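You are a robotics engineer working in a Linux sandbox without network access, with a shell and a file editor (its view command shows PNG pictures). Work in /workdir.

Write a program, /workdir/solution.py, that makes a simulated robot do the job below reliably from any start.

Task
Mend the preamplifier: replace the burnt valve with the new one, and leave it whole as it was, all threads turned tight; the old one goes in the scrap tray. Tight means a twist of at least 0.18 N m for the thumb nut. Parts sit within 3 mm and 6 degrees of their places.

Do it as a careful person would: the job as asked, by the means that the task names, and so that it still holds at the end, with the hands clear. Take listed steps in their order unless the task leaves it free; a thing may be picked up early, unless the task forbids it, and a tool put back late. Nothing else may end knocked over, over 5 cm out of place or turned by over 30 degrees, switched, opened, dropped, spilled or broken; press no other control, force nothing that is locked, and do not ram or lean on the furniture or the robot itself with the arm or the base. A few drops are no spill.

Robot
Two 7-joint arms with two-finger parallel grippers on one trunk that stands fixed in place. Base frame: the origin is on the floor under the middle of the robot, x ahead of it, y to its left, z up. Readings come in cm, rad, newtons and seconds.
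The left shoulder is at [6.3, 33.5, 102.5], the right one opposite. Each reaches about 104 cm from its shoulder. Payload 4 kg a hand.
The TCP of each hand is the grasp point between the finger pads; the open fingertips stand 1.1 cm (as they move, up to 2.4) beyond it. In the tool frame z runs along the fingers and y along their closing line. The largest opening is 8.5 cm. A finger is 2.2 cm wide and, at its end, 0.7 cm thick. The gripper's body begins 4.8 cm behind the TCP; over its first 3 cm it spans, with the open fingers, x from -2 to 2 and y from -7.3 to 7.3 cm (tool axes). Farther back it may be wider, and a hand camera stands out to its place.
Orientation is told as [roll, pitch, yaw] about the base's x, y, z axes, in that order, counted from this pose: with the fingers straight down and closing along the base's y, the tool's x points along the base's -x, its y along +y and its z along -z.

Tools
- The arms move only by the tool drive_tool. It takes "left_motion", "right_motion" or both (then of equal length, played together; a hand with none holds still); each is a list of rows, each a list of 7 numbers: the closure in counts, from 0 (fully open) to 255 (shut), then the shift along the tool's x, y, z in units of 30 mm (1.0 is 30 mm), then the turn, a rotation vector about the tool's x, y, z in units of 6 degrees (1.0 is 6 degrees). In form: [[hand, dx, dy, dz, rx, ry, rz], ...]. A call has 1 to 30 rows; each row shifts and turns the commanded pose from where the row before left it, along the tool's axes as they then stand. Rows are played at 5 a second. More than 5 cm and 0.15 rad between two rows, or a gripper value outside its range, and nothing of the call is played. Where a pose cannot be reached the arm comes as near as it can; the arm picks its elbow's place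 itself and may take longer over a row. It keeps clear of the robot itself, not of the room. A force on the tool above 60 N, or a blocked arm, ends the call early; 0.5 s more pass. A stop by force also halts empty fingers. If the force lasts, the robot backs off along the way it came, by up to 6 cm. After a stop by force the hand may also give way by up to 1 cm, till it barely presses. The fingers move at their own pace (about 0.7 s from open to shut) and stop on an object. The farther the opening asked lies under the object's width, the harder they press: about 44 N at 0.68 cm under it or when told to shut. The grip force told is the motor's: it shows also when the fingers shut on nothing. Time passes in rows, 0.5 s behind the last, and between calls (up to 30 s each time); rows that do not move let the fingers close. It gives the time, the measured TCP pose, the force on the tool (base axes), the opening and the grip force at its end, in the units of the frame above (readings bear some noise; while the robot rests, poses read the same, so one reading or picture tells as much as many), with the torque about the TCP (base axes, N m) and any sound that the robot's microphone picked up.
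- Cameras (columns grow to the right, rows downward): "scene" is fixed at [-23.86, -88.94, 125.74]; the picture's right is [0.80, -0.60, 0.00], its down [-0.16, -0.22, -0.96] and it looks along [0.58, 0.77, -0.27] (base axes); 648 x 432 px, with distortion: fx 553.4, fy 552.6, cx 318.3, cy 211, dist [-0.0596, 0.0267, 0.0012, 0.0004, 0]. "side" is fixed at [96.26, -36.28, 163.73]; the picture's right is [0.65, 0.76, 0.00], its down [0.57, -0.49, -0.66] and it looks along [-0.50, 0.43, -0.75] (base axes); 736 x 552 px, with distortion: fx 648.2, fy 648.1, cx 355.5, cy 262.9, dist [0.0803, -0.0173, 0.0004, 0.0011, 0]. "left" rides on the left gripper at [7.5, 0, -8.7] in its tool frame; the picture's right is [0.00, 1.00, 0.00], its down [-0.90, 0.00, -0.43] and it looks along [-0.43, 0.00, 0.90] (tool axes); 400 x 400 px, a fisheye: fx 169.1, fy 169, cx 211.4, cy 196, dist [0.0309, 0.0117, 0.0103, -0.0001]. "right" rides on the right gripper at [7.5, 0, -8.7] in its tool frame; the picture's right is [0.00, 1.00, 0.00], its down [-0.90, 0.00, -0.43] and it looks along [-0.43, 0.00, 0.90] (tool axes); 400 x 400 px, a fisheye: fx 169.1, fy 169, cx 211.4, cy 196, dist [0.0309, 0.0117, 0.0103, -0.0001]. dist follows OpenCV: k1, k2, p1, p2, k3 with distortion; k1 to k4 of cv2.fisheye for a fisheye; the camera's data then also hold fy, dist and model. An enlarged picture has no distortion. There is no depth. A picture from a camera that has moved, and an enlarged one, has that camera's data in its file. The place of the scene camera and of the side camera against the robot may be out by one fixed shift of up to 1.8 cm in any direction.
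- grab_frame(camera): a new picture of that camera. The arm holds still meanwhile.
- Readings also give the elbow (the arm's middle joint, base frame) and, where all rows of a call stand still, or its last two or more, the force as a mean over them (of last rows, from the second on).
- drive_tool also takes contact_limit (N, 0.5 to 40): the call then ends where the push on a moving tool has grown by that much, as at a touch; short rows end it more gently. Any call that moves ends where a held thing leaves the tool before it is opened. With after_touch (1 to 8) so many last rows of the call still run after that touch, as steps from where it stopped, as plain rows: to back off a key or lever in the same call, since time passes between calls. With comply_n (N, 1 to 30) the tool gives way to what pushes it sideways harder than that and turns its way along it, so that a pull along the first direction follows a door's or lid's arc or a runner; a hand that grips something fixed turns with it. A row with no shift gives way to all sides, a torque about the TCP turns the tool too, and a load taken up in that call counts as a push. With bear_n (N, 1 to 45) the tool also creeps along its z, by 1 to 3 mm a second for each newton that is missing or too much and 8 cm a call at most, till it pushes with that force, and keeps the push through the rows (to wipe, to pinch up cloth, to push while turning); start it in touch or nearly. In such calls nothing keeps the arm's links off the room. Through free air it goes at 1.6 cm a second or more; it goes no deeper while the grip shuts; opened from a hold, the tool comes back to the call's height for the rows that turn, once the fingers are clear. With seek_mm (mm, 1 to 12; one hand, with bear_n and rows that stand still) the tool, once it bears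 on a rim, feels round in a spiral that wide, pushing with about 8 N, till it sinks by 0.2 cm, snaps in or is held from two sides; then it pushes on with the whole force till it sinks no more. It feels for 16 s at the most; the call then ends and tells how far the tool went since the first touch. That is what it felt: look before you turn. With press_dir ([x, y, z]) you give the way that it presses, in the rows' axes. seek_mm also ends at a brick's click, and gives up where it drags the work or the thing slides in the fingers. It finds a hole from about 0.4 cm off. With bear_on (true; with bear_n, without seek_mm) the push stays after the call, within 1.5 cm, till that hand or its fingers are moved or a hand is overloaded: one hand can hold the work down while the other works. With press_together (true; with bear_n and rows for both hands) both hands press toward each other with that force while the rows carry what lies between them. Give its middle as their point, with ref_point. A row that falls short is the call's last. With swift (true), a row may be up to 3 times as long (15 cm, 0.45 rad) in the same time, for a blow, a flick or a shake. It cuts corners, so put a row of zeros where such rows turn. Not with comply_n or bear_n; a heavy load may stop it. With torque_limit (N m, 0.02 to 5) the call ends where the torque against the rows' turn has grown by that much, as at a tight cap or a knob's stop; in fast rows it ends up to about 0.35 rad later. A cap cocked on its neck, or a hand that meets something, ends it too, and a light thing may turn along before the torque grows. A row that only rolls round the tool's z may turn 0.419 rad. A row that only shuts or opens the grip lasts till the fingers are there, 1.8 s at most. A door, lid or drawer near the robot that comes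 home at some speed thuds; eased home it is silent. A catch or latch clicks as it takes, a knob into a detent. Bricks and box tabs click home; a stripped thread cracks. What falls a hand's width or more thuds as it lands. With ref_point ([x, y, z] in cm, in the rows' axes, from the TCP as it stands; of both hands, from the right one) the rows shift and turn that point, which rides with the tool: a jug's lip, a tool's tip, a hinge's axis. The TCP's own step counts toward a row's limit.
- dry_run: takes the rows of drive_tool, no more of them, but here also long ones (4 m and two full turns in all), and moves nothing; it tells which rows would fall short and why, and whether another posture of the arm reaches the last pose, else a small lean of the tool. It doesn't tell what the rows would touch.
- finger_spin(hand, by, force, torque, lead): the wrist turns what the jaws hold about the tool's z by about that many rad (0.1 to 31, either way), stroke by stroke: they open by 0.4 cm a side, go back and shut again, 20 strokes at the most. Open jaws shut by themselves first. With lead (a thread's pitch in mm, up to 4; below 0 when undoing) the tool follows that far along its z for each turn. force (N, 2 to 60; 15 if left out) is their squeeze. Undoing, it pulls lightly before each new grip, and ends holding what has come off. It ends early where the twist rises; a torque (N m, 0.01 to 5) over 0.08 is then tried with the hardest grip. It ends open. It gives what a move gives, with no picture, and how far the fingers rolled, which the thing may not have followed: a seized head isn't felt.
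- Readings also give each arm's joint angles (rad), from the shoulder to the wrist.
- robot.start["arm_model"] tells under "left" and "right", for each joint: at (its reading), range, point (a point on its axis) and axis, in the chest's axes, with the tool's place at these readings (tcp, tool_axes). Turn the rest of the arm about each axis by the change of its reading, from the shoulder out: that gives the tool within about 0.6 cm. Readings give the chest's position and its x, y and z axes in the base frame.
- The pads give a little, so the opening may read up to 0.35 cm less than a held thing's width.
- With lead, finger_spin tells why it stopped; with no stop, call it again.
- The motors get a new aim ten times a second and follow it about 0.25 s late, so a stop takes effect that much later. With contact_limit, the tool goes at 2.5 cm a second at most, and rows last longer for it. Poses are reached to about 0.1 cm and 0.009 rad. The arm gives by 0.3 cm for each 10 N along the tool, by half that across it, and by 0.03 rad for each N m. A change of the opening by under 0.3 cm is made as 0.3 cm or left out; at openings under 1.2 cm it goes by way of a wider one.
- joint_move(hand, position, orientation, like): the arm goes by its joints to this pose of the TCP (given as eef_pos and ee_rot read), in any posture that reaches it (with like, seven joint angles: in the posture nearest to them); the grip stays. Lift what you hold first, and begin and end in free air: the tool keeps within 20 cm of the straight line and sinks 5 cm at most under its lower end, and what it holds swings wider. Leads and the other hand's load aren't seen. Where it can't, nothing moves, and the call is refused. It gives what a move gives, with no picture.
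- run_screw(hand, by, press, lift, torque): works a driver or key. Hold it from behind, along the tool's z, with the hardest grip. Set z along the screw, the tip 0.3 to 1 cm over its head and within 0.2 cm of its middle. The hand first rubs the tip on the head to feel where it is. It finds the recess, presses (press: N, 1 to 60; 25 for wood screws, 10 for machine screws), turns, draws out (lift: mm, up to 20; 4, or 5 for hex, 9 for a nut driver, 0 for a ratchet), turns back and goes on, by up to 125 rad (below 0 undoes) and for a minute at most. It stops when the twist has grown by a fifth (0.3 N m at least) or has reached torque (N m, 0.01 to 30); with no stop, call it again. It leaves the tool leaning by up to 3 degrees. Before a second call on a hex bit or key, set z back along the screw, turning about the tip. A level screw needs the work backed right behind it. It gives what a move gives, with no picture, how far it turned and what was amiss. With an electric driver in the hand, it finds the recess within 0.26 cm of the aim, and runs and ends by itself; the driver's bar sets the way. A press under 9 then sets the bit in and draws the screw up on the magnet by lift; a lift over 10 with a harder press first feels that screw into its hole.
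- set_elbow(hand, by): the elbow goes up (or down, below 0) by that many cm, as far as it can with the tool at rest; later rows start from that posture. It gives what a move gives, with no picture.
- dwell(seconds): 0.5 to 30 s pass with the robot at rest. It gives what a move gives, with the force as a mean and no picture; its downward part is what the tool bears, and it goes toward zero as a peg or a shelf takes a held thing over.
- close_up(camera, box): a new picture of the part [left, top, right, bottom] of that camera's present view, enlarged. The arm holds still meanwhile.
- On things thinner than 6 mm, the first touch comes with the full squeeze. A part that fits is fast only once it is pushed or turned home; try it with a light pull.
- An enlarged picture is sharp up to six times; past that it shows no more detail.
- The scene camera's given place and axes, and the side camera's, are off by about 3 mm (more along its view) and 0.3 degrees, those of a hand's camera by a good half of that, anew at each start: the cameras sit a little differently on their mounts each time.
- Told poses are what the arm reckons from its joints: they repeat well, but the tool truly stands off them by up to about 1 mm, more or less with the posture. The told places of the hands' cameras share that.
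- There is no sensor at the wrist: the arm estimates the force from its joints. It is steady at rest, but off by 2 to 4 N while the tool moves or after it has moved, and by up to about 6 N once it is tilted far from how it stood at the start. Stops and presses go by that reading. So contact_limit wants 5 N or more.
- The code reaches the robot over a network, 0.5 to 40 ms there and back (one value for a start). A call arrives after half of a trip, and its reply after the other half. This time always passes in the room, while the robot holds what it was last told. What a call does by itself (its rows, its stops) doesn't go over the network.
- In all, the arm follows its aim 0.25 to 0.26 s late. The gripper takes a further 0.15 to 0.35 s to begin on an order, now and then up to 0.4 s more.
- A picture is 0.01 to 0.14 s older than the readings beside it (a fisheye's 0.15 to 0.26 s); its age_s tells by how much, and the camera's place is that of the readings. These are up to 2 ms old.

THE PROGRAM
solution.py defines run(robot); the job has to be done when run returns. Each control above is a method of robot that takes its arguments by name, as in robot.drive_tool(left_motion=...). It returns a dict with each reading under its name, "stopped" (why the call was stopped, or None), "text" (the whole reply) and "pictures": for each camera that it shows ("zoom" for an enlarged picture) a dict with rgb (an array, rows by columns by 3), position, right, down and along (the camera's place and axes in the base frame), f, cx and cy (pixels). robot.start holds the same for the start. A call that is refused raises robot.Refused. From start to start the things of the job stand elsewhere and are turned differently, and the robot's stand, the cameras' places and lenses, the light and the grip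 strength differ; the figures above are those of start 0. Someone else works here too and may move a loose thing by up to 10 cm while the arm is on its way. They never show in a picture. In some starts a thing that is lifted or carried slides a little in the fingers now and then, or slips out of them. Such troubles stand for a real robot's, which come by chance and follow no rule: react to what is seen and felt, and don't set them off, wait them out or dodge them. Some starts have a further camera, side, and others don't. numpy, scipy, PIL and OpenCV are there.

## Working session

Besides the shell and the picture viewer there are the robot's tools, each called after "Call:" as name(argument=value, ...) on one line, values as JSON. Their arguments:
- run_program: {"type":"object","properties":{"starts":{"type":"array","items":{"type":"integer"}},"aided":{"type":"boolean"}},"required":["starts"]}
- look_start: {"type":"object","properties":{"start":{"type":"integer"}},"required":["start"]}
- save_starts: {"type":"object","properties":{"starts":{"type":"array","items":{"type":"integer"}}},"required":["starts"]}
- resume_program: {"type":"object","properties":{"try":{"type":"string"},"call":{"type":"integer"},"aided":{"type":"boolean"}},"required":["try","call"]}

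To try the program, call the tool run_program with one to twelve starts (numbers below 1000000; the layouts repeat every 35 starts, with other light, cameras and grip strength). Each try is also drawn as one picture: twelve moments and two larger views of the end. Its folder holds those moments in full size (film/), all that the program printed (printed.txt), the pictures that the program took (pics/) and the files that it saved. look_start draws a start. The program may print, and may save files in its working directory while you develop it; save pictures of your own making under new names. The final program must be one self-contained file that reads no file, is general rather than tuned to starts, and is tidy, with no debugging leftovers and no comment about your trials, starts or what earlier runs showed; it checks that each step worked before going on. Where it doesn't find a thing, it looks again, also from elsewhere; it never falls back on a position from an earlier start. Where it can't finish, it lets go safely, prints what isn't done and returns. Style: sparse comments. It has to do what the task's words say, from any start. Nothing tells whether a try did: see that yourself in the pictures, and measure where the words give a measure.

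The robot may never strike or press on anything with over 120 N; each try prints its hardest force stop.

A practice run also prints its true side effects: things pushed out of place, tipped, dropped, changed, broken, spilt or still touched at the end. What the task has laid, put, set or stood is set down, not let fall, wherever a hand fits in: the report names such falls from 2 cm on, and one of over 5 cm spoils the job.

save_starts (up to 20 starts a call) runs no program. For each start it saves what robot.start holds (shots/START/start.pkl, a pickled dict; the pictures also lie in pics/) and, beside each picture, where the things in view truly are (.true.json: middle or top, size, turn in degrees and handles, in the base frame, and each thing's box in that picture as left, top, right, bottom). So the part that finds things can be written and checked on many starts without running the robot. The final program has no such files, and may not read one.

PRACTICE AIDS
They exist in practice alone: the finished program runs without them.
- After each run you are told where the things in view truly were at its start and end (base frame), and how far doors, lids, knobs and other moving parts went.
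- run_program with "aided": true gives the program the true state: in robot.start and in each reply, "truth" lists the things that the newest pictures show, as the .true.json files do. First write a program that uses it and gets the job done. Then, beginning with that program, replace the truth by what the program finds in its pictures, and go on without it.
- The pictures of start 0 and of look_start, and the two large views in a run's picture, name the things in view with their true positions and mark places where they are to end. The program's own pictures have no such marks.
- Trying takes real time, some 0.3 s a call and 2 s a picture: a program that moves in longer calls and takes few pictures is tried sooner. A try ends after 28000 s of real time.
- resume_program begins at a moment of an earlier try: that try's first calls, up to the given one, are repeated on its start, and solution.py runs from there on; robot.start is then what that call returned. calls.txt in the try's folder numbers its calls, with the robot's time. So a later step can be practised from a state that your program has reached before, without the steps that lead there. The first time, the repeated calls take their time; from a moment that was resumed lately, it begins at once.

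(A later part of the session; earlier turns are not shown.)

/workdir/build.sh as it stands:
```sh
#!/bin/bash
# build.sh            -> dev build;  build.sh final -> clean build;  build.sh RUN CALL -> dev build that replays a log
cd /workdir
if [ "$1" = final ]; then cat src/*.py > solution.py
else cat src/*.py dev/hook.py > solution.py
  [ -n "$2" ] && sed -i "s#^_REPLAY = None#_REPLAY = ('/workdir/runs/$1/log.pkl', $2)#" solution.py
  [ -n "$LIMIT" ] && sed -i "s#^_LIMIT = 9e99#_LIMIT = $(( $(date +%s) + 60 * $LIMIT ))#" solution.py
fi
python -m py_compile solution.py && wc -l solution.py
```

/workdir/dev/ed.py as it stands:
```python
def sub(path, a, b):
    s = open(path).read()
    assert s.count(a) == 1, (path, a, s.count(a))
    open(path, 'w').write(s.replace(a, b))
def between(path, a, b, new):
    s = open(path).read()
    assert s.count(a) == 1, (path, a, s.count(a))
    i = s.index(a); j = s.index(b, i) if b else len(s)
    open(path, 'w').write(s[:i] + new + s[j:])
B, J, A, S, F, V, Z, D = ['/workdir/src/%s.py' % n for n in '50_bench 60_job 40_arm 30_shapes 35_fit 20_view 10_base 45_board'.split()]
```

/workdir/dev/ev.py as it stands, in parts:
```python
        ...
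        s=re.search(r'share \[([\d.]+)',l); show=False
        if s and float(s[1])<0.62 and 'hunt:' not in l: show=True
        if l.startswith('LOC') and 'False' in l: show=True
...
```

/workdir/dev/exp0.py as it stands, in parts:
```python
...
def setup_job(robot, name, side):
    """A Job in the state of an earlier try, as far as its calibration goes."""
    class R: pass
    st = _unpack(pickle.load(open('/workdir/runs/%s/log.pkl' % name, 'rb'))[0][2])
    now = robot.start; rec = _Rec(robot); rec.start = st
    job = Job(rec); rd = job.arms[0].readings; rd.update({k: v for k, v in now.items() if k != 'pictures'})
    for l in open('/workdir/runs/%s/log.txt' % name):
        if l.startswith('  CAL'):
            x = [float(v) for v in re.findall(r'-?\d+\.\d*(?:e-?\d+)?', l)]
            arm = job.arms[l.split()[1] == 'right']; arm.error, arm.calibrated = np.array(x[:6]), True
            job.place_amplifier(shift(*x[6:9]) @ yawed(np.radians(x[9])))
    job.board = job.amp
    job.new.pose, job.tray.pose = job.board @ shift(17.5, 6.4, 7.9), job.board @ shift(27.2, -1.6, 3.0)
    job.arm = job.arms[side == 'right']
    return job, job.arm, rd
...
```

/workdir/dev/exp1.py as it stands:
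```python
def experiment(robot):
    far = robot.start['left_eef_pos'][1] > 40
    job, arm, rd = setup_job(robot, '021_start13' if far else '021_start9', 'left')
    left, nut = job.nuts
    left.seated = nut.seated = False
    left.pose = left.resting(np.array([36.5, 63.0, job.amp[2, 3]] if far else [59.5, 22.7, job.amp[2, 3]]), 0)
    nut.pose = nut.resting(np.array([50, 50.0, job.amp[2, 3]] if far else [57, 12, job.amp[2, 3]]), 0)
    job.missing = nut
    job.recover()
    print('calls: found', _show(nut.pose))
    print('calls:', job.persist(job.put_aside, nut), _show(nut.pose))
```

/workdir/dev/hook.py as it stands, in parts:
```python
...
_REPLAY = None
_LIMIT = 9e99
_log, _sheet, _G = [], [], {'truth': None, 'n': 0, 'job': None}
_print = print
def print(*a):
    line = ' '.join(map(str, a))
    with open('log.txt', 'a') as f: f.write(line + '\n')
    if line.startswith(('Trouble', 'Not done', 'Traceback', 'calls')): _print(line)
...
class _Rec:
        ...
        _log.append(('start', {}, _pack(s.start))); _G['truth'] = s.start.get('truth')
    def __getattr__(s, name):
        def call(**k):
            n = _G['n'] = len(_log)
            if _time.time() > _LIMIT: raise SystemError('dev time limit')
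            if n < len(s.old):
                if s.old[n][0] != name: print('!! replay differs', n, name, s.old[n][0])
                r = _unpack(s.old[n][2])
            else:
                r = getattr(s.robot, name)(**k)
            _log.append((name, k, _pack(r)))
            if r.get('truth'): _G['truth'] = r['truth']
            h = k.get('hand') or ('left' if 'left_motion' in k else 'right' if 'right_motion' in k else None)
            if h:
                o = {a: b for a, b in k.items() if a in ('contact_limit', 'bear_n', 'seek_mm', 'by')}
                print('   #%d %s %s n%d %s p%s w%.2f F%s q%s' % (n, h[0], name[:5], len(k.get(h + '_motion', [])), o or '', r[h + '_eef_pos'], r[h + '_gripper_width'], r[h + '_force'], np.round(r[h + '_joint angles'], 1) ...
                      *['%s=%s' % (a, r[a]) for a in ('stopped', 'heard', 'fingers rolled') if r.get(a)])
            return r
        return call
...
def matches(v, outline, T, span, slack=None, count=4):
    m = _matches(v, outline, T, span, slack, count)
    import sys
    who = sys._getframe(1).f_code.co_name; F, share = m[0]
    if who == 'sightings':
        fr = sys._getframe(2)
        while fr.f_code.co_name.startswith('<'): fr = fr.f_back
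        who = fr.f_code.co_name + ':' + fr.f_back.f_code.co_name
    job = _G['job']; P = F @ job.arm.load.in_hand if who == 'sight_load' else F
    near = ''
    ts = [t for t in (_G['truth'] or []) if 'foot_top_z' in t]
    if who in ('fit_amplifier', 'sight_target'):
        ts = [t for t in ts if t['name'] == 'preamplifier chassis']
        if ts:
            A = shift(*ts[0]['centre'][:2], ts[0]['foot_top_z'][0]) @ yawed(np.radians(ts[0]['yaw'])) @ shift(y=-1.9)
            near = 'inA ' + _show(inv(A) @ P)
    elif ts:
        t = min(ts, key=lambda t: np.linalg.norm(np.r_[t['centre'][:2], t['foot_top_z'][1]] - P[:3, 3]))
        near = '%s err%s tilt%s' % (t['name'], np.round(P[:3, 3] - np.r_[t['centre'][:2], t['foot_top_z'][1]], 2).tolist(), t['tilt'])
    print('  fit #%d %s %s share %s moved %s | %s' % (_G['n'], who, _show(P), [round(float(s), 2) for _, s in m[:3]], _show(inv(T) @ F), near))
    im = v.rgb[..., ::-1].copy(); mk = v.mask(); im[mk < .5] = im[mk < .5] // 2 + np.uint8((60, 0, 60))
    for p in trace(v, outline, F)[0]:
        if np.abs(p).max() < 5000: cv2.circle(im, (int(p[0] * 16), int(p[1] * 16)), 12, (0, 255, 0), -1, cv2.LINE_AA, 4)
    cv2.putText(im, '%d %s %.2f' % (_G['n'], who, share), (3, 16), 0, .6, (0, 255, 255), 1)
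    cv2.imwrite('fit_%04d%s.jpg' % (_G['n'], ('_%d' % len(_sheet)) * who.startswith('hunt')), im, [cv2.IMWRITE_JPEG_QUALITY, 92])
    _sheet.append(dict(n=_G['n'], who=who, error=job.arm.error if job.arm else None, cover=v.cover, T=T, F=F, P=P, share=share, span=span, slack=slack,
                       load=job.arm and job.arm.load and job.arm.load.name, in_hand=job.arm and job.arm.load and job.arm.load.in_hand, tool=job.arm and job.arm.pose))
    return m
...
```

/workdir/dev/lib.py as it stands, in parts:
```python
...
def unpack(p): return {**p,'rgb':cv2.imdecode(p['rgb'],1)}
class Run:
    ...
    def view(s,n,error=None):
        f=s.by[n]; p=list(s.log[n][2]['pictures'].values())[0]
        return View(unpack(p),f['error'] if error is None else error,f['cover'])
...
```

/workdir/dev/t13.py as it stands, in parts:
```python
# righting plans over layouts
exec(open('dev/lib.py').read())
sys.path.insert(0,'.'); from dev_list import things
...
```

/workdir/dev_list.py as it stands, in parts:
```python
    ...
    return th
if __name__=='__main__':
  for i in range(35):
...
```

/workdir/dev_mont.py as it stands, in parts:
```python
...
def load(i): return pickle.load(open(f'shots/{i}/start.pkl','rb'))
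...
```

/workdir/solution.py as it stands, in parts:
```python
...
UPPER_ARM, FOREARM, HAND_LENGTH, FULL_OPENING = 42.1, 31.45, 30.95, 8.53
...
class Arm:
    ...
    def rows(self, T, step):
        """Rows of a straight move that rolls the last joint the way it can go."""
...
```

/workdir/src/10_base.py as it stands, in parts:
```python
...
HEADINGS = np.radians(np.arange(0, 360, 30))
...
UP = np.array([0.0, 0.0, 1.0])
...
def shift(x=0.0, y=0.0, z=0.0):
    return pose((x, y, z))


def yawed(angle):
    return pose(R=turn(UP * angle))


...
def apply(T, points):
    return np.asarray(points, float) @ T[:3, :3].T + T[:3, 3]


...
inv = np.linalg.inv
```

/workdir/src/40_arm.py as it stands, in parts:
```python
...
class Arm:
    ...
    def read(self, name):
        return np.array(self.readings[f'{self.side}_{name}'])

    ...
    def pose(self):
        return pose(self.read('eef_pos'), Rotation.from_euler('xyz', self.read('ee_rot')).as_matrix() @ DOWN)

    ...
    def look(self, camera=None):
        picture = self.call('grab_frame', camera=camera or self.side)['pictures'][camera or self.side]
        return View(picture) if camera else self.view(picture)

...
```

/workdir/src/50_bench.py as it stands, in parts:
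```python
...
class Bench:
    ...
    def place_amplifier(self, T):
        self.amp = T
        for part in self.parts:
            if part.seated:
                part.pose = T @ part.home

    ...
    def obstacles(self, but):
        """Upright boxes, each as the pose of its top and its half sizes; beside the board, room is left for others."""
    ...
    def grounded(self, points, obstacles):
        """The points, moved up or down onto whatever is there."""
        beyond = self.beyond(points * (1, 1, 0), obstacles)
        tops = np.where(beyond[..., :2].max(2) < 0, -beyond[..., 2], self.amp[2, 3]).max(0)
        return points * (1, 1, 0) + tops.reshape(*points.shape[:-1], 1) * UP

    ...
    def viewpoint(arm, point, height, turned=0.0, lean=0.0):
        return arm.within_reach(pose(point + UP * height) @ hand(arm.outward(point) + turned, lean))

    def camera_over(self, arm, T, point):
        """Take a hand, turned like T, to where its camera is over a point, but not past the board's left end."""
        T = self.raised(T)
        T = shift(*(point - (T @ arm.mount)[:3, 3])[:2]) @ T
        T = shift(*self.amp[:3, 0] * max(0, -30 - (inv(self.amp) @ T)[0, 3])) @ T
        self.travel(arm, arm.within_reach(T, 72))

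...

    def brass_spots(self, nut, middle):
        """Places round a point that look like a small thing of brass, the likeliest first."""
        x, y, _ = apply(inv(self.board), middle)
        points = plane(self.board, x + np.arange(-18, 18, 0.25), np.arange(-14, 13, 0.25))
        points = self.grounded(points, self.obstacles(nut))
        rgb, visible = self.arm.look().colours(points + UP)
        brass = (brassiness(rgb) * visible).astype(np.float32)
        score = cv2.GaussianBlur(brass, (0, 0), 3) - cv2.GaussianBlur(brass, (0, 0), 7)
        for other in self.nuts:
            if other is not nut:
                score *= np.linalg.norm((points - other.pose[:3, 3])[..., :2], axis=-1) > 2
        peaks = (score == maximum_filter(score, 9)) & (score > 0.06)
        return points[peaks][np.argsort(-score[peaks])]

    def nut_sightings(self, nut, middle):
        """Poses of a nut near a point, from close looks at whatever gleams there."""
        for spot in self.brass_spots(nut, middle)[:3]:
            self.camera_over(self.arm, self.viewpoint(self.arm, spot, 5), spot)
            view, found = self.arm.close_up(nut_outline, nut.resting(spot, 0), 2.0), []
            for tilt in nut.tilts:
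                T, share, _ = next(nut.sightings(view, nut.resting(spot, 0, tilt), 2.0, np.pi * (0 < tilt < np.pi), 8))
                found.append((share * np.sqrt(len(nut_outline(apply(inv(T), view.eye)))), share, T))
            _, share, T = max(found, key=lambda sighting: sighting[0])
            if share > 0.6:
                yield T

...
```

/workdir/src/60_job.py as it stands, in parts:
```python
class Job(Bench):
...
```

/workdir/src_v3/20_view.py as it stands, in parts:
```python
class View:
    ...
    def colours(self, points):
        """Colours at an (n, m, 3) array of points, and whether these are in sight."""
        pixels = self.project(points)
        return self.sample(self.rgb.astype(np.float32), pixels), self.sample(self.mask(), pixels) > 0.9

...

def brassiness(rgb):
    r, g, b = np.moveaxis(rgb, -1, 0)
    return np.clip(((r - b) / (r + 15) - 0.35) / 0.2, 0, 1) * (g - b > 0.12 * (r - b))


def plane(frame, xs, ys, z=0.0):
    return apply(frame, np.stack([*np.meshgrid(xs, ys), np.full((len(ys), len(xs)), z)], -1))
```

```bash
cd /workdir; grep -v "^   #" runs/028_start9/log.txt | sed -E 's/ t-?0\.0,-?0\.0//g; s/, /,/g' | cut -c1-170 | grep -v "sight:locate" | head -70; echo; grep -v "^   #" runs/029_start13/log.txt | sed -E 's/ t-?0\.0,-?0\.0//g; s/, /,/g' | cut -c1-170 | head -50
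```

```text
  fit #10 nut_sightings:hunt [56.2,16.89,78.25] y-0.00 share [0.97,0.97,0.39] moved [-0.15,0.16,-0.18] y-0.00 | thumb nut err[-0.1,-0.01,-0.25] tilt180
  fit #10 nut_sightings:hunt [56.18,16.86,78.51] y62.11 share [0.52,0.51,0.49] moved [-0.78,0.13,0.02] y62.11 | thumb nut err[-0.12,-0.04,0.01] tilt180
  fit #10 nut_sightings:hunt [56.54,17.22,78.03] y46.19 share [0.44,0.42,0.41] moved [-0.7,0.49,-0.05] y46.19 | thumb nut err[0.24,0.32,-0.47] tilt180
  fit #10 nut_sightings:hunt [56.19,16.89,76.87] y-0.00 share [0.97,0.97,0.36] moved [-0.15,0.16,0.04] y-0.00 | thumb nut err[-0.11,-0.01,-1.63] tilt180
  fit #11 sight:hunt [56.19,16.89,76.88] y-90.00 share [0.96,0.96,0.32] moved [0.0,-0.0,0.05] y-0.00 | thumb nut err[-0.11,-0.01,-1.62] tilt180
calls: found [56.19,16.89,76.83] y-90.00
  LOC #21 right nut True [56.2,16.94,76.83] y0.00 by [0.01,0.04,0.0] thumb nut err[-0.1,0.04,-1.67]
  fit #36 sight_load [59.86,31.73,94.59] y1.88 t57.3,1.8 share [0.8,0.79,0.79] moved [-0.03,-0.0,-0.13] y-0.00 t0.5,-0.0 | thumb nut err[0.76,0.03,-1.61] tilt90
  fit #40 sight_load [59.99,31.78,79.59] y1.79 t57.3,2.2 share [0.77,0.77,0.75] moved [-0.01,0.02,0.01] y0.00 | thumb nut err[0.69,-0.02,-1.61] tilt91
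  fit #54 nut_sightings:hunt [46.88,14.97,78.39] y0.00 share [0.3,0.28,0.21] moved [-1.07,1.41,-0.04] y0.00 | thumb nut err[-12.62,-7.73,-0.11] tilt0
  fit #54 nut_sightings:hunt [46.96,14.88,78.37] y31.20 share [0.33,0.33,0.29] moved [-1.6,1.32,-0.12] y31.20 | thumb nut err[-12.54,-7.82,-0.13] tilt0
  fit #54 nut_sightings:hunt [48.04,12.47,78.08] y-179.88 share [0.42,0.42,0.42] moved [-0.81,-1.09,0.0] y-179.88 | thumb nut err[-11.46,-10.23,-0.42] tilt0
  fit #54 nut_sightings:hunt [47.2,12.51,76.88] y0.00 share [0.2,0.21,0.19] moved [-0.75,-1.05,0.05] y0.00 | thumb nut err[-12.3,-10.19,-1.62] tilt0
  fit #58 nut_sightings:hunt [69.22,24.67,78.39] y-0.00 share [0.21,0.16,0.16] moved [-1.83,-0.72,-0.04] y-0.00 | thumb nut err[9.72,1.97,-0.11] tilt0
  fit #58 nut_sightings:hunt [70.32,26.48,78.47] y-178.33 share [0.15,0.14,0.12] moved [-1.34,1.09,-0.02] y-178.33 | thumb nut err[10.82,3.78,-0.03] tilt0
  fit #58 nut_sightings:hunt [71.17,26.44,78.16] y2.00 share [0.48,0.47,0.47] moved [-0.77,1.05,0.08] y2.00 | thumb nut err[11.67,3.74,-0.34] tilt0
  fit #58 nut_sightings:hunt [70.76,25.93,76.83] y-0.00 share [0.17,0.17,0.16] moved [-0.29,0.54,-0.0] y-0.00 | thumb nut err[11.26,3.23,-1.67] tilt0
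  fit #62 nut_sightings:hunt [70.86,23.88,78.43] y0.00 share [0.17,0.16,0.16] moved [-0.29,1.49,0.0] y0.00 | thumb nut err[11.36,1.18,-0.07] tilt0
  fit #62 nut_sightings:hunt [70.48,21.98,78.47] y179.03 share [0.13,0.12,0.13] moved [-1.29,-0.42,-0.01] y179.03 | thumb nut err[10.98,-0.72,-0.03] tilt0
  fit #62 nut_sightings:hunt [71.28,23.35,78.16] y2.18 share [0.47,0.47,0.46] moved [-0.77,0.96,0.08] y2.18 | thumb nut err[11.78,0.65,-0.34] tilt0
  fit #62 nut_sightings:hunt [70.84,23.63,76.83] y-0.00 share [0.19,0.17,0.17] moved [-0.31,1.24,-0.0] y-0.00 | thumb nut err[11.34,0.93,-1.67] tilt0
  fit #70 nut_sightings:hunt [70.84,23.78,78.42] y0.00 share [0.16,0.18,0.17] moved [-0.31,1.14,-0.01] y0.00 | thumb nut err[11.34,1.08,-0.08] tilt0
  fit #70 nut_sightings:hunt [70.43,23.87,78.45] y-176.98 share [0.14,0.13,0.11] moved [-1.33,1.22,-0.03] y-176.98 | thumb nut err[10.93,1.17,-0.05] tilt0
  fit #70 nut_sightings:hunt [71.32,22.06,78.16] y1.89 share [0.47,0.47,0.47] moved [-0.72,-0.58,0.08] y1.89 | thumb nut err[11.82,-0.64,-0.34] tilt0
  fit #70 nut_sightings:hunt [70.83,23.25,76.81] y-0.00 share [0.17,0.16,0.15] moved [-0.31,0.6,-0.02] y-0.00 | thumb nut err[11.33,0.55,-1.69] tilt0
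  fit #74 nut_sightings:hunt [69.13,26.91,78.39] y0.00 share [0.2,0.16,0.15] moved [-1.9,1.02,-0.04] y0.00 | thumb nut err[9.63,4.21,-0.11] tilt0
  fit #74 nut_sightings:hunt [70.18,26.63,78.48] y-172.08 share [0.12,0.13,0.11] moved [-1.46,0.74,-0.01] y-172.08 | thumb nut err[10.68,3.93,-0.02] tilt0
  fit #74 nut_sightings:hunt [71.15,26.95,78.16] y1.98 share [0.47,0.47,0.45] moved [-0.78,1.06,0.08] y1.98 | thumb nut err[11.65,4.25,-0.34] tilt0
  fit #74 nut_sightings:hunt [70.75,26.37,76.84] y-0.00 share [0.16,0.16,0.15] moved [-0.27,0.48,0.01] y-0.00 | thumb nut err[11.25,3.67,-1.66] tilt0
  fit #78 nut_sightings:hunt [46.77,15.04,78.41] y0.00 share [0.36,0.33,0.3] moved [-0.81,-2.01,-0.02] y0.00 | thumb nut err[-12.73,-7.66,-0.09] tilt0
  fit #78 nut_sightings:hunt [46.8,15.49,78.44] y83.65 share [0.31,0.3,0.34] moved [-1.4,-1.56,-0.05] y83.65 | thumb nut err[-12.7,-7.21,-0.06] tilt0
  fit #78 nut_sightings:hunt [49.12,15.06,78.15] y0.18 share [0.66,0.58,0.54] moved [0.65,-1.99,0.07] y0.18 | thumb nut err[-10.38,-7.64,-0.35] tilt0
  fit #78 nut_sightings:hunt [46.8,15.71,76.84] y-0.00 share [0.29,0.3,0.22] moved [-0.78,-1.34,0.01] y-0.00 | thumb nut err[-12.7,-6.99,-1.66] tilt0
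  fit #79 sight:hunt [49.13,14.96,78.14] y0.12 share [0.68,0.67,0.66] moved [0.0,-0.09,0.06] y-0.06 | thumb nut err[-10.37,-7.74,-0.36] tilt0
  fit #105 nut_sightings:hunt [59.22,31.72,78.35] y-0.00 share [0.53,0.48,0.48] moved [-0.57,-0.46,-0.08] y-0.00 | thumb nut err[-0.08,-0.08,-1.45] tilt90
  fit #105 nut_sightings:hunt [59.84,32.59,78.5] y-10.56 share [0.46,0.45,0.44] moved [-0.57,0.41,0.01] y-10.56 | thumb nut err[0.54,0.79,-1.3] tilt90
  fit #105 nut_sightings:hunt [60.0,31.76,78.09] y1.50 share [0.93,0.41,0.41] moved [-0.69,-0.42,0.01] y1.50 | thumb nut err[0.7,-0.04,-1.71] tilt90
  fit #105 nut_sightings:hunt [59.6,31.71,76.83] y-0.00 share [0.46,0.45,0.42] moved [-0.2,-0.47,-0.0] y-0.00 | thumb nut err[0.3,-0.09,-2.97] tilt90
  fit #106 sight:hunt [60.0,31.76,78.07] y1.91 share [0.92,0.92,0.68] moved [-0.0,-0.0,-0.01] y0.41 | thumb nut err[0.7,-0.04,-1.73] tilt90
  LOC #106 right nut False [60.0,31.76,78.08] y1.91 t57.3,1.9 by [10.87,16.8,0.0] thumb nut err[0.7,-0.04,-1.72]
  LOC #115 right nut True [60.04,31.78,78.08] y0.24 t57.3,0.2 by [0.04,0.02,0.0] thumb nut err[0.74,-0.02,-1.72]
  fit #127 sight_load [59.7,31.77,94.91] y2.30 t39.9,1.9 share [0.71,0.7,0.69] moved [0.02,0.0,-0.01] y-0.00 t-1.1,0.0 | thumb nut err[0.5,0.07,-1.19] tilt43
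  fit #131 sight_load [59.64,31.75,80.03] y2.20 t37.8,1.5 share [0.72,0.72,0.28] moved [-0.01,-0.03,-0.05] y-0.00 t1.6,-0.0 | thumb nut err[0.44,0.05,-1.07] tilt42
  fit #145 nut_sightings:hunt [46.85,12.46,78.36] y0.00 share [0.35,0.31,0.3] moved [-0.85,-1.09,-0.07] y0.00 | thumb nut err[-12.65,-10.24,-0.14] tilt0
  fit #145 nut_sightings:hunt [46.86,12.75,78.38] y92.67 share [0.33,0.34,0.3] moved [-1.46,-0.8,-0.1] y92.67 | thumb nut err[-12.64,-9.95,-0.12] tilt0
  fit #145 nut_sightings:hunt [49.19,11.58,78.04] y-0.28 share [0.55,0.52,0.36] moved [0.58,-1.97,-0.04] y-0.28 | preamplifier service board err[-11.81,8.18,-0.26] tilt0
  fit #145 nut_sightings:hunt [46.84,14.35,76.85] y0.00 share [0.26,0.26,0.25] moved [-0.86,0.8,0.02] y0.00 | thumb nut err[-12.66,-8.35,-1.65] tilt0
  fit #149 nut_sightings:hunt [59.16,31.67,78.65] y0.00 share [0.55,0.46,0.45] moved [-0.14,-0.05,0.22] y0.00 | thumb nut err[0.06,-0.03,-1.05] tilt42
  fit #149 nut_sightings:hunt [59.55,31.65,78.46] y0.52 share [0.89,0.43,0.41] moved [-0.38,-0.08,-0.03] y0.52 | thumb nut err[0.45,-0.05,-1.24] tilt42
  fit #149 nut_sightings:hunt [59.6,31.66,78.03] y9.20 share [0.48,0.48,0.46] moved [-0.61,-0.06,-0.05] y9.20 | thumb nut err[0.5,-0.04,-1.67] tilt42
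  fit #149 nut_sightings:hunt [59.17,31.73,76.92] y0.00 share [0.49,0.35,0.34] moved [-0.14,0.0,0.09] y0.00 | thumb nut err[0.07,0.03,-2.78] tilt42
  fit #150 sight:hunt [59.55,31.66,78.53] y0.93 share [0.89,0.89,0.45] moved [-0.0,0.01,0.04] y0.41 | thumb nut err[0.45,-0.04,-1.17] tilt42
  LOC #161 right nut True [59.57,31.7,78.49] y-2.26 t39.0,-1.5 by [0.03,0.04,0.0] thumb nut err[0.47,-0.0,-1.21]
  fit #177 sight_load [55.18,-13.93,94.7] y1.85 t-0.3,-0.1 share [0.9,0.9,0.9] moved [-0.01,-0.01,-0.08] y-0.00 t0.4,0.0 | thumb nut err[-0.02,0.07,0.0] tilt1
  fit #181 sight_load [55.17,-14.06,79.97] y2.31 t0.3,0.1 share [0.8,0.8,0.79] moved [0.01,0.06,0.01] y0.00 t-0.4,0.0 | thumb nut err[-0.03,0.04,-0.03] tilt1
  fit #198 nut_sightings:hunt [71.83,0.66,78.39] y-0.00 share [0.32,0.27,0.27] moved [-0.03,-2.0,-0.04] y-0.00 | preamplifier service board err[10.83,-2.74,0.09] tilt0
  fit #198 nut_sightings:hunt [71.8,0.65,78.53] y56.58 share [0.35,0.33,0.31] moved [-0.67,-2.0,0.05] y56.58 | preamplifier service board err[10.8,-2.75,0.23] tilt0
  fit #198 nut_sightings:hunt [72.21,1.6,78.18] y2.11 share [0.51,0.49,0.5] moved [-0.54,-1.05,0.1] y2.11 | preamplifier service board err[11.21,-1.8,-0.12] tilt0
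  fit #198 nut_sightings:hunt [69.79,4.16,76.83] y-0.00 share [0.29,0.27,0.26] moved [-2.07,1.51,0.0] y-0.00 | preamplifier service board err[8.79,0.76,-1.47] tilt0
  fit #202 nut_sightings:hunt [72.84,-26.18,78.41] y0.00 share [0.17,0.16,0.16] moved [-0.0,-1.35,-0.02] y0.00 | disc writer err[-13.16,3.32,-3.29] tilt0
  fit #202 nut_sightings:hunt [73.24,-26.39,78.47] y34.41 share [0.23,0.21,0.21] moved [-0.21,-1.56,-0.01] y34.41 | disc writer err[-12.76,3.11,-3.23] tilt0
  fit #202 nut_sightings:hunt [73.23,-25.18,78.16] y2.13 share [0.51,0.5,0.51] moved [-0.51,-0.35,0.08] y2.13 | disc writer err[-12.77,4.32,-3.54] tilt0
  fit #202 nut_sightings:hunt [72.8,-24.76,76.84] y-0.00 share [0.18,0.18,0.17] moved [-0.05,0.07,0.01] y-0.00 | scrap tray err[14.3,-0.86,-3.06] tilt0
  fit #206 nut_sightings:hunt [66.5,-3.93,86.78] y-0.00 share [0.61,0.32,0.26] moved [-0.3,-1.15,-0.65] y-0.00 | burnt valve err[7.2,-2.73,-2.12] tilt0
  fit #206 nut_sightings:hunt [66.55,-3.89,87.41] y0.04 share [0.34,0.33,0.35] moved [-0.86,-1.11,-0.08] y0.04 | burnt valve err[7.25,-2.69,-1.49] tilt0
  fit #206 nut_sightings:hunt [67.49,-3.34,87.19] y-178.45 share [0.3,0.3,0.29] moved [-0.21,-0.56,0.11] y-178.45 | burnt valve err[8.19,-2.14,-1.71] tilt0
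  fit #206 nut_sightings:hunt [66.5,-3.93,85.61] y-0.00 share [0.4,0.22,0.21] moved [-0.3,-1.15,-0.22] y-0.00 | burnt valve err[7.2,-2.73,-3.29] tilt0
  fit #207 sight:hunt [66.5,-3.93,86.8] y0.00 share [0.62,0.36,0.3] moved [-0.02,-0.04,-0.63] y0.00 | burnt valve err[7.2,-2.73,-2.1] tilt0
  fit #215 nut_sightings:hunt [55.28,-14.01,78.62] y0.00 share [0.93,0.93,0.32] moved [0.09,-0.06,0.19] y0.00 | thumb nut err[-0.02,-0.11,0.12] tilt0
  fit #215 nut_sightings:hunt [55.31,-14.05,78.61] y-53.78 share [0.46,0.44,0.36] moved [-0.5,-0.1,0.12] y-53.78 | thumb nut err[0.01,-0.15,0.11] tilt0

  fit #10 nut_sightings:hunt [47.14,59.0,82.54] y0.00 share [0.39,0.37,0.36] moved [1.43,1.22,0.01] y0.00 | valve err[0.64,7.1,-6.36] tilt0
  fit #10 nut_sightings:hunt [47.51,59.05,82.64] y54.51 share [0.39,0.37,0.38] moved [1.19,1.26,0.05] y54.51 | valve err[1.01,7.15,-6.26] tilt0
  fit #10 nut_sightings:hunt [48.27,59.38,82.12] y45.92 share [0.54,0.47,0.38] moved [1.66,1.6,-0.06] y45.92 | valve err[1.77,7.48,-6.78] tilt0
  fit #10 nut_sightings:hunt [46.68,57.8,80.93] y-0.00 share [0.44,0.37,0.37] moved [0.97,0.01,0.0] y-0.00 | preamplifier service board err[-4.32,7.7,2.63] tilt0
  fit #14 nut_sightings:hunt [49.56,67.12,78.55] y0.00 share [0.25,0.22,0.21] moved [0.82,-0.26,0.02] y0.00 | thumb nut err[13.06,4.12,0.05] tilt0
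  fit #14 nut_sightings:hunt [49.7,67.2,78.63] y79.49 share [0.26,0.25,0.2] moved [0.35,-0.18,0.05] y79.49 | thumb nut err[13.2,4.2,0.13] tilt0
  fit #14 nut_sightings:hunt [50.15,66.31,78.3] y45.93 share [0.59,0.59,0.57] moved [0.51,-1.06,0.12] y45.93 | thumb nut err[13.65,3.31,-0.2] tilt0
  fit #14 nut_sightings:hunt [47.91,67.9,76.93] y0.00 share [0.21,0.22,0.22] moved [-0.84,0.52,0.0] y0.00 | thumb nut err[11.41,4.9,-1.57] tilt0
  fit #18 nut_sightings:hunt [47.23,53.97,91.4] y-0.00 share [0.43,0.43,0.42] moved [0.06,-0.3,-0.08] y-0.00 | thumb nut err[0.03,-0.03,-1.3] tilt90
  fit #18 nut_sightings:hunt [47.78,53.95,91.26] y-46.43 share [0.57,0.46,0.45] moved [-0.01,-0.32,-0.28] y-46.43 | thumb nut err[0.58,-0.05,-1.44] tilt90
  fit #18 nut_sightings:hunt [47.81,54.48,91.21] y39.42 share [0.88,0.72,0.48] moved [-0.27,0.21,0.08] y39.42 | thumb nut err[0.61,0.48,-1.49] tilt90
  fit #18 nut_sightings:hunt [47.55,54.17,89.98] y0.00 share [0.49,0.42,0.42] moved [0.38,-0.1,0.1] y0.00 | valve err[1.05,2.27,1.08] tilt0
  fit #19 sight:hunt [47.81,54.46,91.19] y39.08 share [0.94,0.94,0.6] moved [-0.01,-0.01,0.06] y-0.33 | thumb nut err[0.61,0.46,-1.51] tilt90
calls: found [47.82,54.46,91.13] y39.08 t44.5,36.1
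  fit #25 sight:locate [47.79,54.46,91.13] y39.42 share [0.91,0.91,0.57] moved [-0.02,0.01,-0.0] y0.34 | thumb nut err[0.59,0.46,-1.57] tilt90
  fit #30 sight:locate [47.79,54.44,91.03] y38.68 share [0.83,0.82,0.47] moved [-0.01,-0.01,-0.1] y-0.73 | thumb nut err[0.59,0.44,-1.67] tilt90
  LOC #30 right nut True [47.8,54.45,91.13] y38.68 t44.7,35.8 by [-0.02,-0.01,0.0] thumb nut err[0.6,0.45,-1.57]
  fit #46 sight_load [30.46,69.72,94.58] y45.71 t27.2,27.7 share [0.83,0.82,0.76] moved [0.0,-0.01,0.15] y0.00 t0.4,-0.0 | thumb nut err[0.36,0.42,-1.32] tilt43
  fit #50 sight_load [30.36,69.72,79.98] y45.62 t27.4,28.0 share [0.86,0.85,0.85] moved [-0.01,-0.0,0.04] y0.00 t0.2,-0.0 | thumb nut err[0.36,0.42,-1.32] tilt44
  fit #65 nut_sightings:hunt [29.98,69.38,78.67] y-0.00 share [0.56,0.4,0.32] moved [0.06,-0.23,0.14] y-0.00 | thumb nut err[-0.02,0.08,-1.03] tilt42
  fit #65 nut_sightings:hunt [30.24,69.65,78.5] y45.61 share [0.88,0.53,0.43] moved [-0.29,0.04,-0.09] y45.61 | thumb nut err[0.24,0.35,-1.2] tilt42
  fit #65 nut_sightings:hunt [30.33,69.68,78.23] y35.01 share [0.48,0.47,0.43] moved [-0.49,0.06,0.05] y35.01 | thumb nut err[0.33,0.38,-1.47] tilt42
  fit #65 nut_sightings:hunt [30.03,69.34,77.01] y0.00 share [0.48,0.39,0.38] moved [0.11,-0.27,0.08] y0.00 | thumb nut err[0.03,0.04,-2.69] tilt42
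  fit #66 sight:hunt [30.23,69.65,78.6] y45.19 share [0.85,0.85,0.51] moved [-0.0,0.01,0.02] y-0.41 | thumb nut err[0.23,0.35,-1.1] tilt42
  fit #72 sight:locate [30.21,69.63,78.51] y45.92 share [0.87,0.87,0.48] moved [-0.03,0.0,-0.08] y0.73 | thumb nut err[0.21,0.33,-1.19] tilt42
  fit #77 sight:locate [30.21,69.59,78.39] y45.27 share [0.87,0.86,0.31] moved [-0.03,-0.03,-0.2] y-0.65 | thumb nut err[0.21,0.29,-1.31] tilt42
  LOC #77 right nut True [30.23,69.61,78.59] y45.27 t27.5,27.7 by [-0.0,-0.04,0.0] thumb nut err[0.23,0.31,-1.11]
  fit #93 sight_load [58.77,33.71,94.54] y45.75 t-0.4,-0.5 share [0.88,0.88,0.87] moved [0.02,0.0,0.2] y0.00 t0.7,-0.0 | thumb nut err[-0.03,-0.09,-0.26] tilt1
  fit #97 sight_load [58.74,33.67,80.11] y46.17 t0.1,-0.1 share [0.8,0.8,0.8] moved [0.02,-0.01,-0.05] y-0.00 t0.1,0.0 | thumb nut err[-0.06,-0.03,-0.19] tilt1
  fit #110 nut_sightings:hunt [58.73,33.66,78.45] y0.00 share [0.98,0.33,0.29] moved [-0.2,-0.16,-0.08] y0.00 | thumb nut err[-0.07,-0.04,-0.05] tilt0
  fit #110 nut_sightings:hunt [58.7,33.68,78.73] y-89.56 share [0.48,0.41,0.31] moved [-0.85,-0.14,0.14] y-89.56 | thumb nut err[-0.1,-0.02,0.23] tilt0
  fit #110 nut_sightings:hunt [58.92,33.77,78.14] y-66.73 share [0.32,0.31,0.31] moved [-0.91,-0.04,-0.04] y-66.73 | thumb nut err[0.12,0.07,-0.36] tilt0
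  fit #110 nut_sightings:hunt [58.73,33.66,77.08] y0.00 share [0.69,0.3,0.3] moved [-0.2,-0.15,0.15] y0.00 | thumb nut err[-0.07,-0.04,-1.42] tilt0
  fit #111 sight:hunt [58.73,33.65,78.49] y0.00 share [0.97,0.97,0.26] moved [-0.0,-0.01,-0.04] y0.00 | thumb nut err[-0.07,-0.05,-0.01] tilt0
calls: True [58.73,33.65,78.53] y0.00
```

View /workdir/runs/028_start9/film.png

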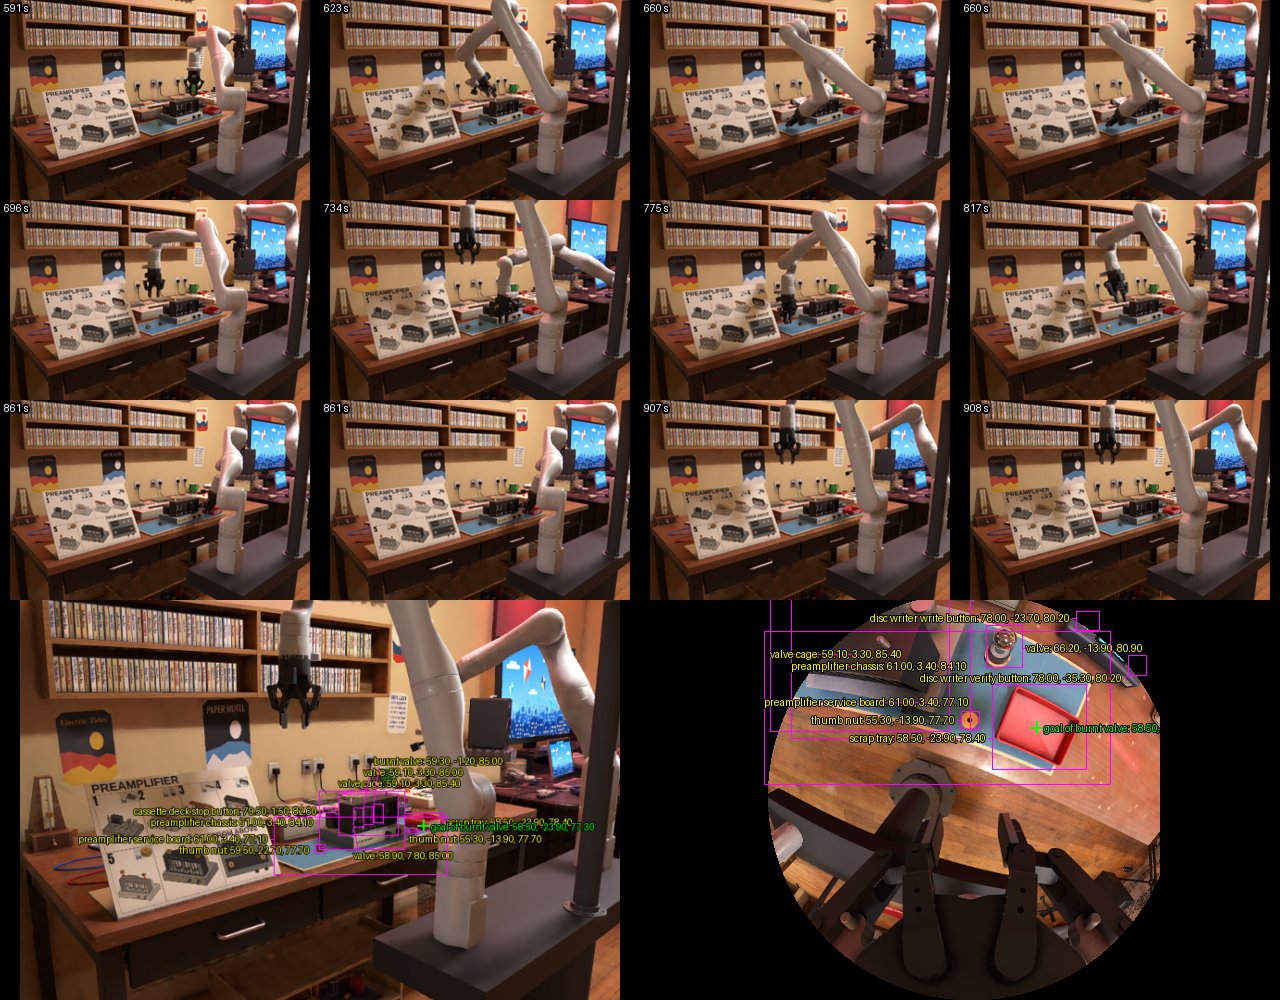

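```bash
cd /workdir && cat > dev/t16.py <<'EOF'
exec(open('dev/lib.py').read())
import re
class R: pass
def job_for(name):
    r=Run(name); rb=R(); st=dict(r.log[0][2]); st['pictures']={k:unpack(p) for k,p in st['pictures'].items()}; rb.start=st; j=Job(rb)
    for l in open('/workdir/runs/%s/log.txt' % name):
        if l.startswith('  CAL'):
            x = [float(v) for v in re.findall(r'-?\d+\.\d*(?:e-?\d+)?', l)]
            arm = j.arms[l.split()[1] == 'right']; arm.error, arm.calibrated = np.array(x[:6]), True
            j.place_amplifier(shift(*x[6:9]) @ yawed(np.radians(x[9])))
    j.board=j.amp; j.new.pose, j.tray.pose = j.board @ shift(17.5, 6.4, 7.9), j.board @ shift(27.2, -1.6, 3.0)
    return j
if __name__=='__main__':
  ims=[]
  for name,base in (('028_start9','021_start9'),('029_start13','021_start13')):
    j=job_for(base); r=Run(name); j.nuts[0].pose=j.board@shift(-19.5,1,1.6)
    for n,(c,k,rep) in enumerate(r.log):
        j.arms[0].readings.update({a:b for a,b in rep.items() if a!='pictures'})
        if c=='grab_frame':
            arm=j.arms[k['camera']=='right']; v=arm.view(unpack(rep['pictures'][k['camera']]))
            pts=j.grounded(plane(j.board,np.arange(-40,40,.25),np.arange(13,-14,-.25)),j.obstacles(j.nuts[1]))
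            rgb,vis=v.colours(pts+UP); b=(brassiness(rgb)*vis).astype(np.float32)
            sc=cv2.GaussianBlur(b,(0,0),3)-cv2.GaussianBlur(b,(0,0),7)
            im=np.hstack([rgb[...,::-1],np.dstack([b*255]*3),np.dstack([np.clip(sc*600,0,255)]*3)]).astype(np.uint8)
            cv2.putText(im,'%s %d'%(name,n),(3,12),0,.4,(0,255,255),1); ims.append(im)
  cv2.imwrite('v/m.png',cv2.resize(np.vstack(ims),None,fx=1.4,fy=1.4)); print(len(ims))
EOF
python dev/t16.py
```

```text
10
```

View /workdir/v/m.png

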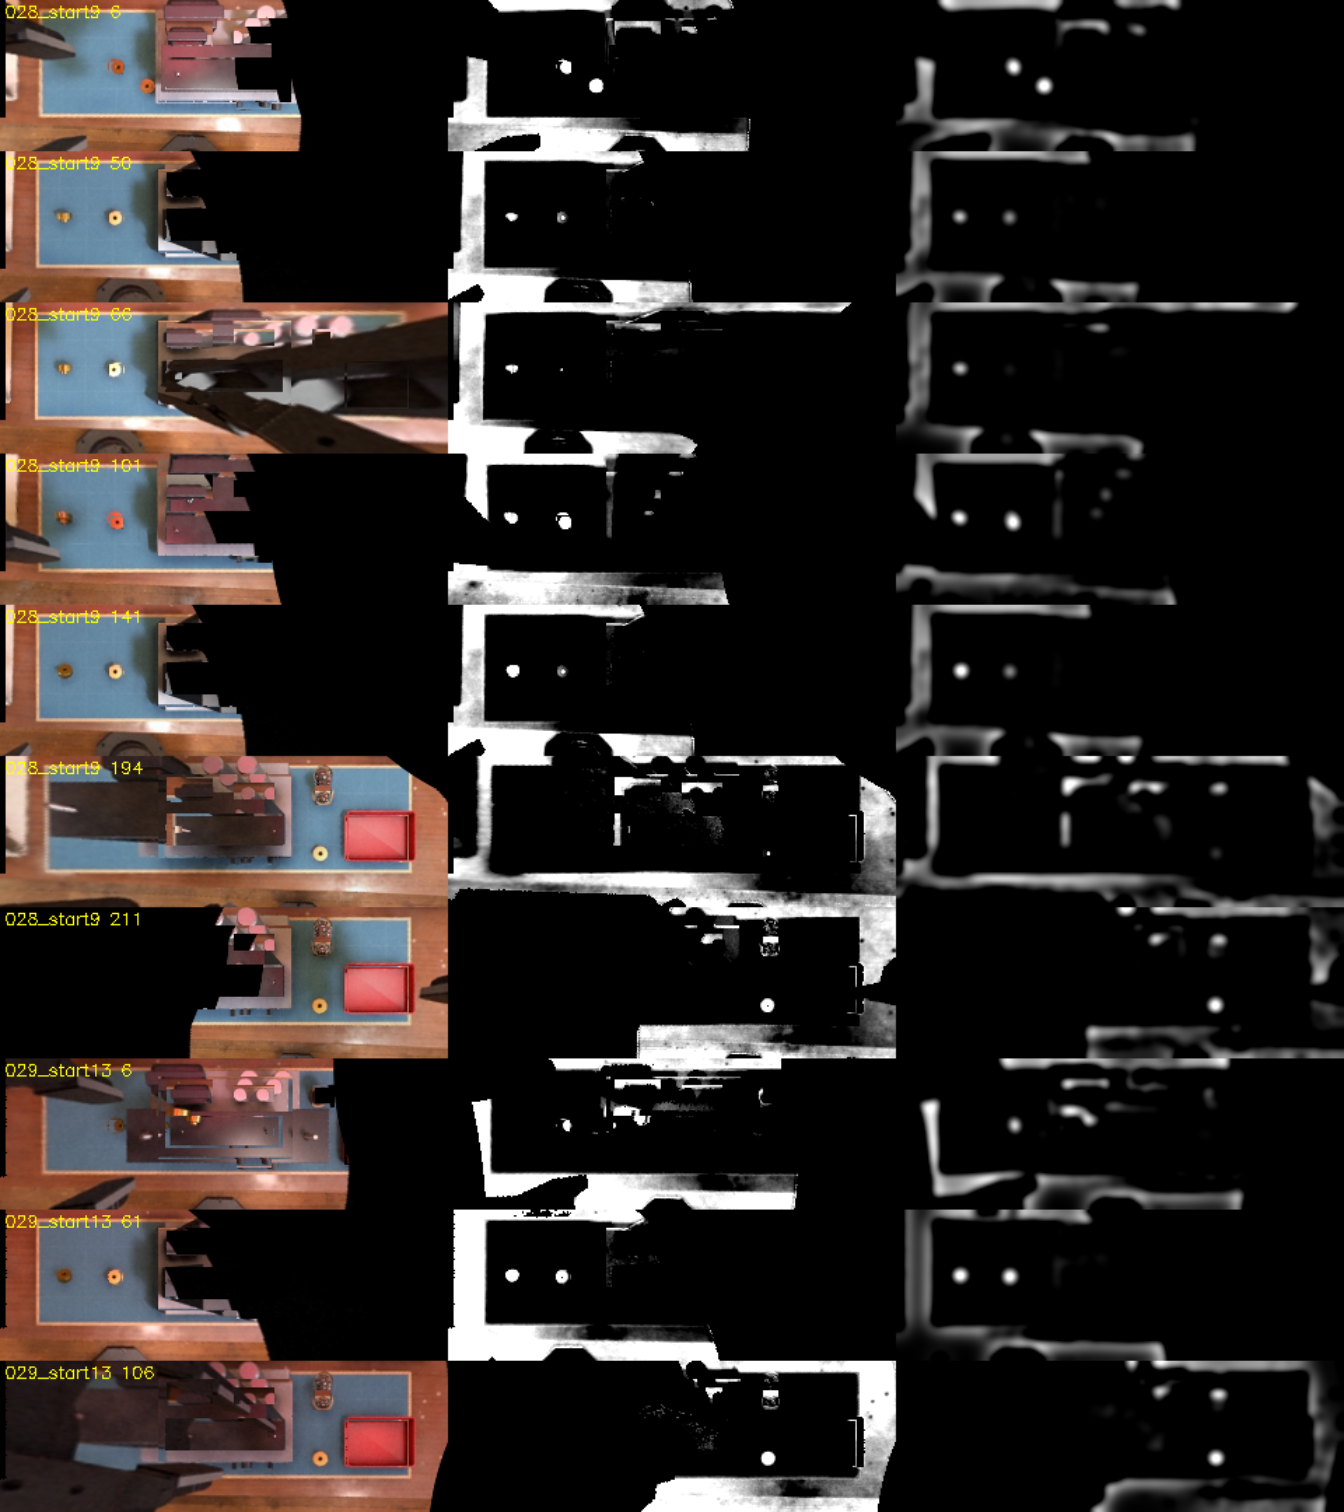

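```bash
cd /workdir && python - <<'EOF'
exec(open('dev/ed.py').read())
between(V, "def brassiness", "def plane", '''def spottiness(rgb, radius):
    """How much a warm-coloured spot differs from its surroundings on nearly all sides."""
    r, g, b = np.log(cv2.GaussianBlur(rgb, (0, 0), radius / 4) + 20).transpose(2, 0, 1)
    colour = np.dstack([(r + g + b) / 6, r - b, r - g])
    ways = np.round(radius * np.column_stack([np.cos(HEADINGS), np.sin(HEADINGS)])).astype(int)
    contrasts = [np.linalg.norm(colour - np.roll(colour, way, (0, 1)), axis=2) for way in ways]
    return np.sort(contrasts, axis=0)[1] * (r > b)


''')
between(B, "    def brass_spots", "            self.camera_over(self.arm, self.viewpoint(self.arm, spot, 5)", '''    def spots_near(self, nut, middle):
        """Places round a point where something of a nut's size stands out, the likeliest first."""
        x = apply(inv(self.board), middle)[0]
        points = plane(self.board, x + np.arange(-20, 20, 0.25), np.arange(-16, 16, 0.25))
        points = self.grounded(points, self.obstacles(nut))
        rgb, visible = self.arm.look().colours(points + UP)
        score = spottiness(rgb, 9) * visible / (1 + (np.linalg.norm((points - middle)[..., :2], axis=2) / 10) ** 2)
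        for other in {*self.nuts, self.new} - {nut}:
            score *= np.linalg.norm((points - other.pose[:3, 3])[..., :2], axis=2) > 2
        peaks = (score == maximum_filter(score, 15)) & (score > 0.05)
        return points[peaks][np.argsort(-score[peaks])]

    def nut_sightings(self, nut, middle):
        """Poses of a nut near a point, from close looks at whatever stands out there."""
        for spot in self.spots_near(nut, middle)[:3]:
''')
sub(B, "            if share > 0.6:\n                yield T", "            if share > 0.72:\n                yield T")
EOF
cat > dev/t17.py <<'EOF'
__name__='x'; exec(open('dev/t16.py').read())
true={6:(56.2,16.9),50:(59.3,31.8),66:(59.3,31.8),101:(59.3,31.8),141:(59.2,31.7),194:(55.3,-13.9),211:(55.3,-13.9)},{6:(47.2,54),61:(30,69.3),106:(58.8,33.7)}
for tr,(name,base) in zip(true,(('028_start9','021_start9'),('029_start13','021_start13'))):
    j=job_for(base); r=Run(name); j.nuts[0].pose=j.board@shift(-19.5,1,1.6)
    for n,(c,k,rep) in enumerate(r.log):
        j.arms[0].readings.update({a:b for a,b in rep.items() if a!='pictures'})
        if c=='grab_frame':
            arm=j.arm=j.arms[k['camera']=='right']; v=arm.view(unpack(rep['pictures'][k['camera']])); arm.look=lambda: v
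            out=''
            for d in ((0,0),(5,0),(0,8),(0,-8),(-5,0)):
                P=j.spots_near(j.nuts[1],np.r_[np.add(tr[n],d),77]); e=np.linalg.norm(P[:,:2]-tr[n],axis=1)
                out+=' rank %s(%.1f)'%(np.flatnonzero(e<1.8)[:1],e.min())
            print(name,n,out)
EOF
python dev/t17.py
```

```text
028_start9 6  rank [0](0.1) rank [0](0.2) rank [0](0.1) rank [0](0.3) rank [0](0.3)
028_start9 50  rank [0](0.4) rank [0](0.4) rank [0](0.4) rank [0](0.4) rank [0](0.3)
028_start9 66  rank [0](0.4) rank [0](0.3) rank [0](0.4) rank [0](0.3) rank [0](0.2)
028_start9 101  rank [0](0.7) rank [0](0.6) rank [0](0.7) rank [0](0.4) rank [0](0.5)
028_start9 141  rank [0](0.1) rank [0](0.4) rank [0](0.4) rank [0](0.1) rank [0](0.2)
028_start9 194  rank [0](0.1) rank [0](0.2) rank [0](0.1) rank [1](0.1) rank [0](0.2)
028_start9 211  rank [0](0.3) rank [0](0.2) rank [0](0.3) rank [0](0.1) rank [0](0.2)
029_start13 6  rank [1](0.3) rank [1](0.2) rank [1](0.4) rank [0](0.3) rank [1](0.4)
029_start13 61  rank [0](0.5) rank [0](0.4) rank [0](0.5) rank [0](0.5) rank [0](0.5)
029_start13 106  rank [0](0.2) rank [0](0.2) rank [0](0.2) rank [0](0.2) rank [0](0.2)
```

```bash
cd /workdir && python - <<'EOF'
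exec(open('dev/ed.py').read())
H='dev/hook.py'
sub(H, "_LIMIT = 9e99\n", "_LIMIT = 9e99\n_FAULTS = {}\n")
sub(H, "                r = getattr(s.robot, name)(**k)\n", "                r = s.fault(name, k) or getattr(s.robot, name)(**k)\n")
sub(H, "    def __getattr__(s, name):\n", '''    def fault(s, name, k):
        """Open the fingers on the way, now and then, to practise the recovery."""
        job = _G['job']; arm = job and job.arm
        if not (_FAULTS and name == 'drive_tool' and arm and arm.load) or len(k) > 1: return
        key = [a for a in _FAULTS if a in arm.load.name]; rows = k[arm.side + '_motion']
        rng = _G.setdefault('rng', np.random.default_rng(int(1000 * abs(s.start['left_eef_pos'][0] + 7 * s.start['right_eef_pos'][1])) + _FAULTS.get('seed', 0)))
        if not key or len(rows) < 4 or _G.get(arm.load.name, 0) >= _FAULTS[key[0]][1] or rng.random() > _FAULTS[key[0]][0] * len(rows) / 20: return
        _G[arm.load.name] = _G.get(arm.load.name, 0) + 1; i = int(rng.integers(1, len(rows)))
        wide = int(255 * (1 - arm.load.opening / FULL_OPENING))
        s.robot.drive_tool(**{arm.side + '_motion': rows[:i] + [[wide, *row[1:]] for row in rows[i:i + 3]]})
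        r = s.robot.drive_tool(**{arm.side + '_motion': [[255] + [0] * 6] * 3})
        print('Trouble INJECTED', arm.load.name, 'at', np.round(apply(inv(job.amp), r[arm.side + '_eef_pos']), 1))
        return {**r, 'stopped': 'injected drop'}
    def __getattr__(s, name):
''')
sub(H, "% (_G['n'], ('_%d' % len(_sheet)) * who.startswith('hunt'))", "% (_G['n'], ('_%d' % len(_sheet)) * who.endswith('hunt'))")
sub('build.sh', "fi\npython", '''  [ -n "$FAULTS" ] && sed -i "s#^_FAULTS = {}#_FAULTS = $FAULTS#" solution.py\nfi\npython''')
sub('dev/ev.py', "'hunt:' not in l", "'sightings:' not in l")
EOF
LIMIT=80 ./build.sh
```

```text
1419 solution.py
```

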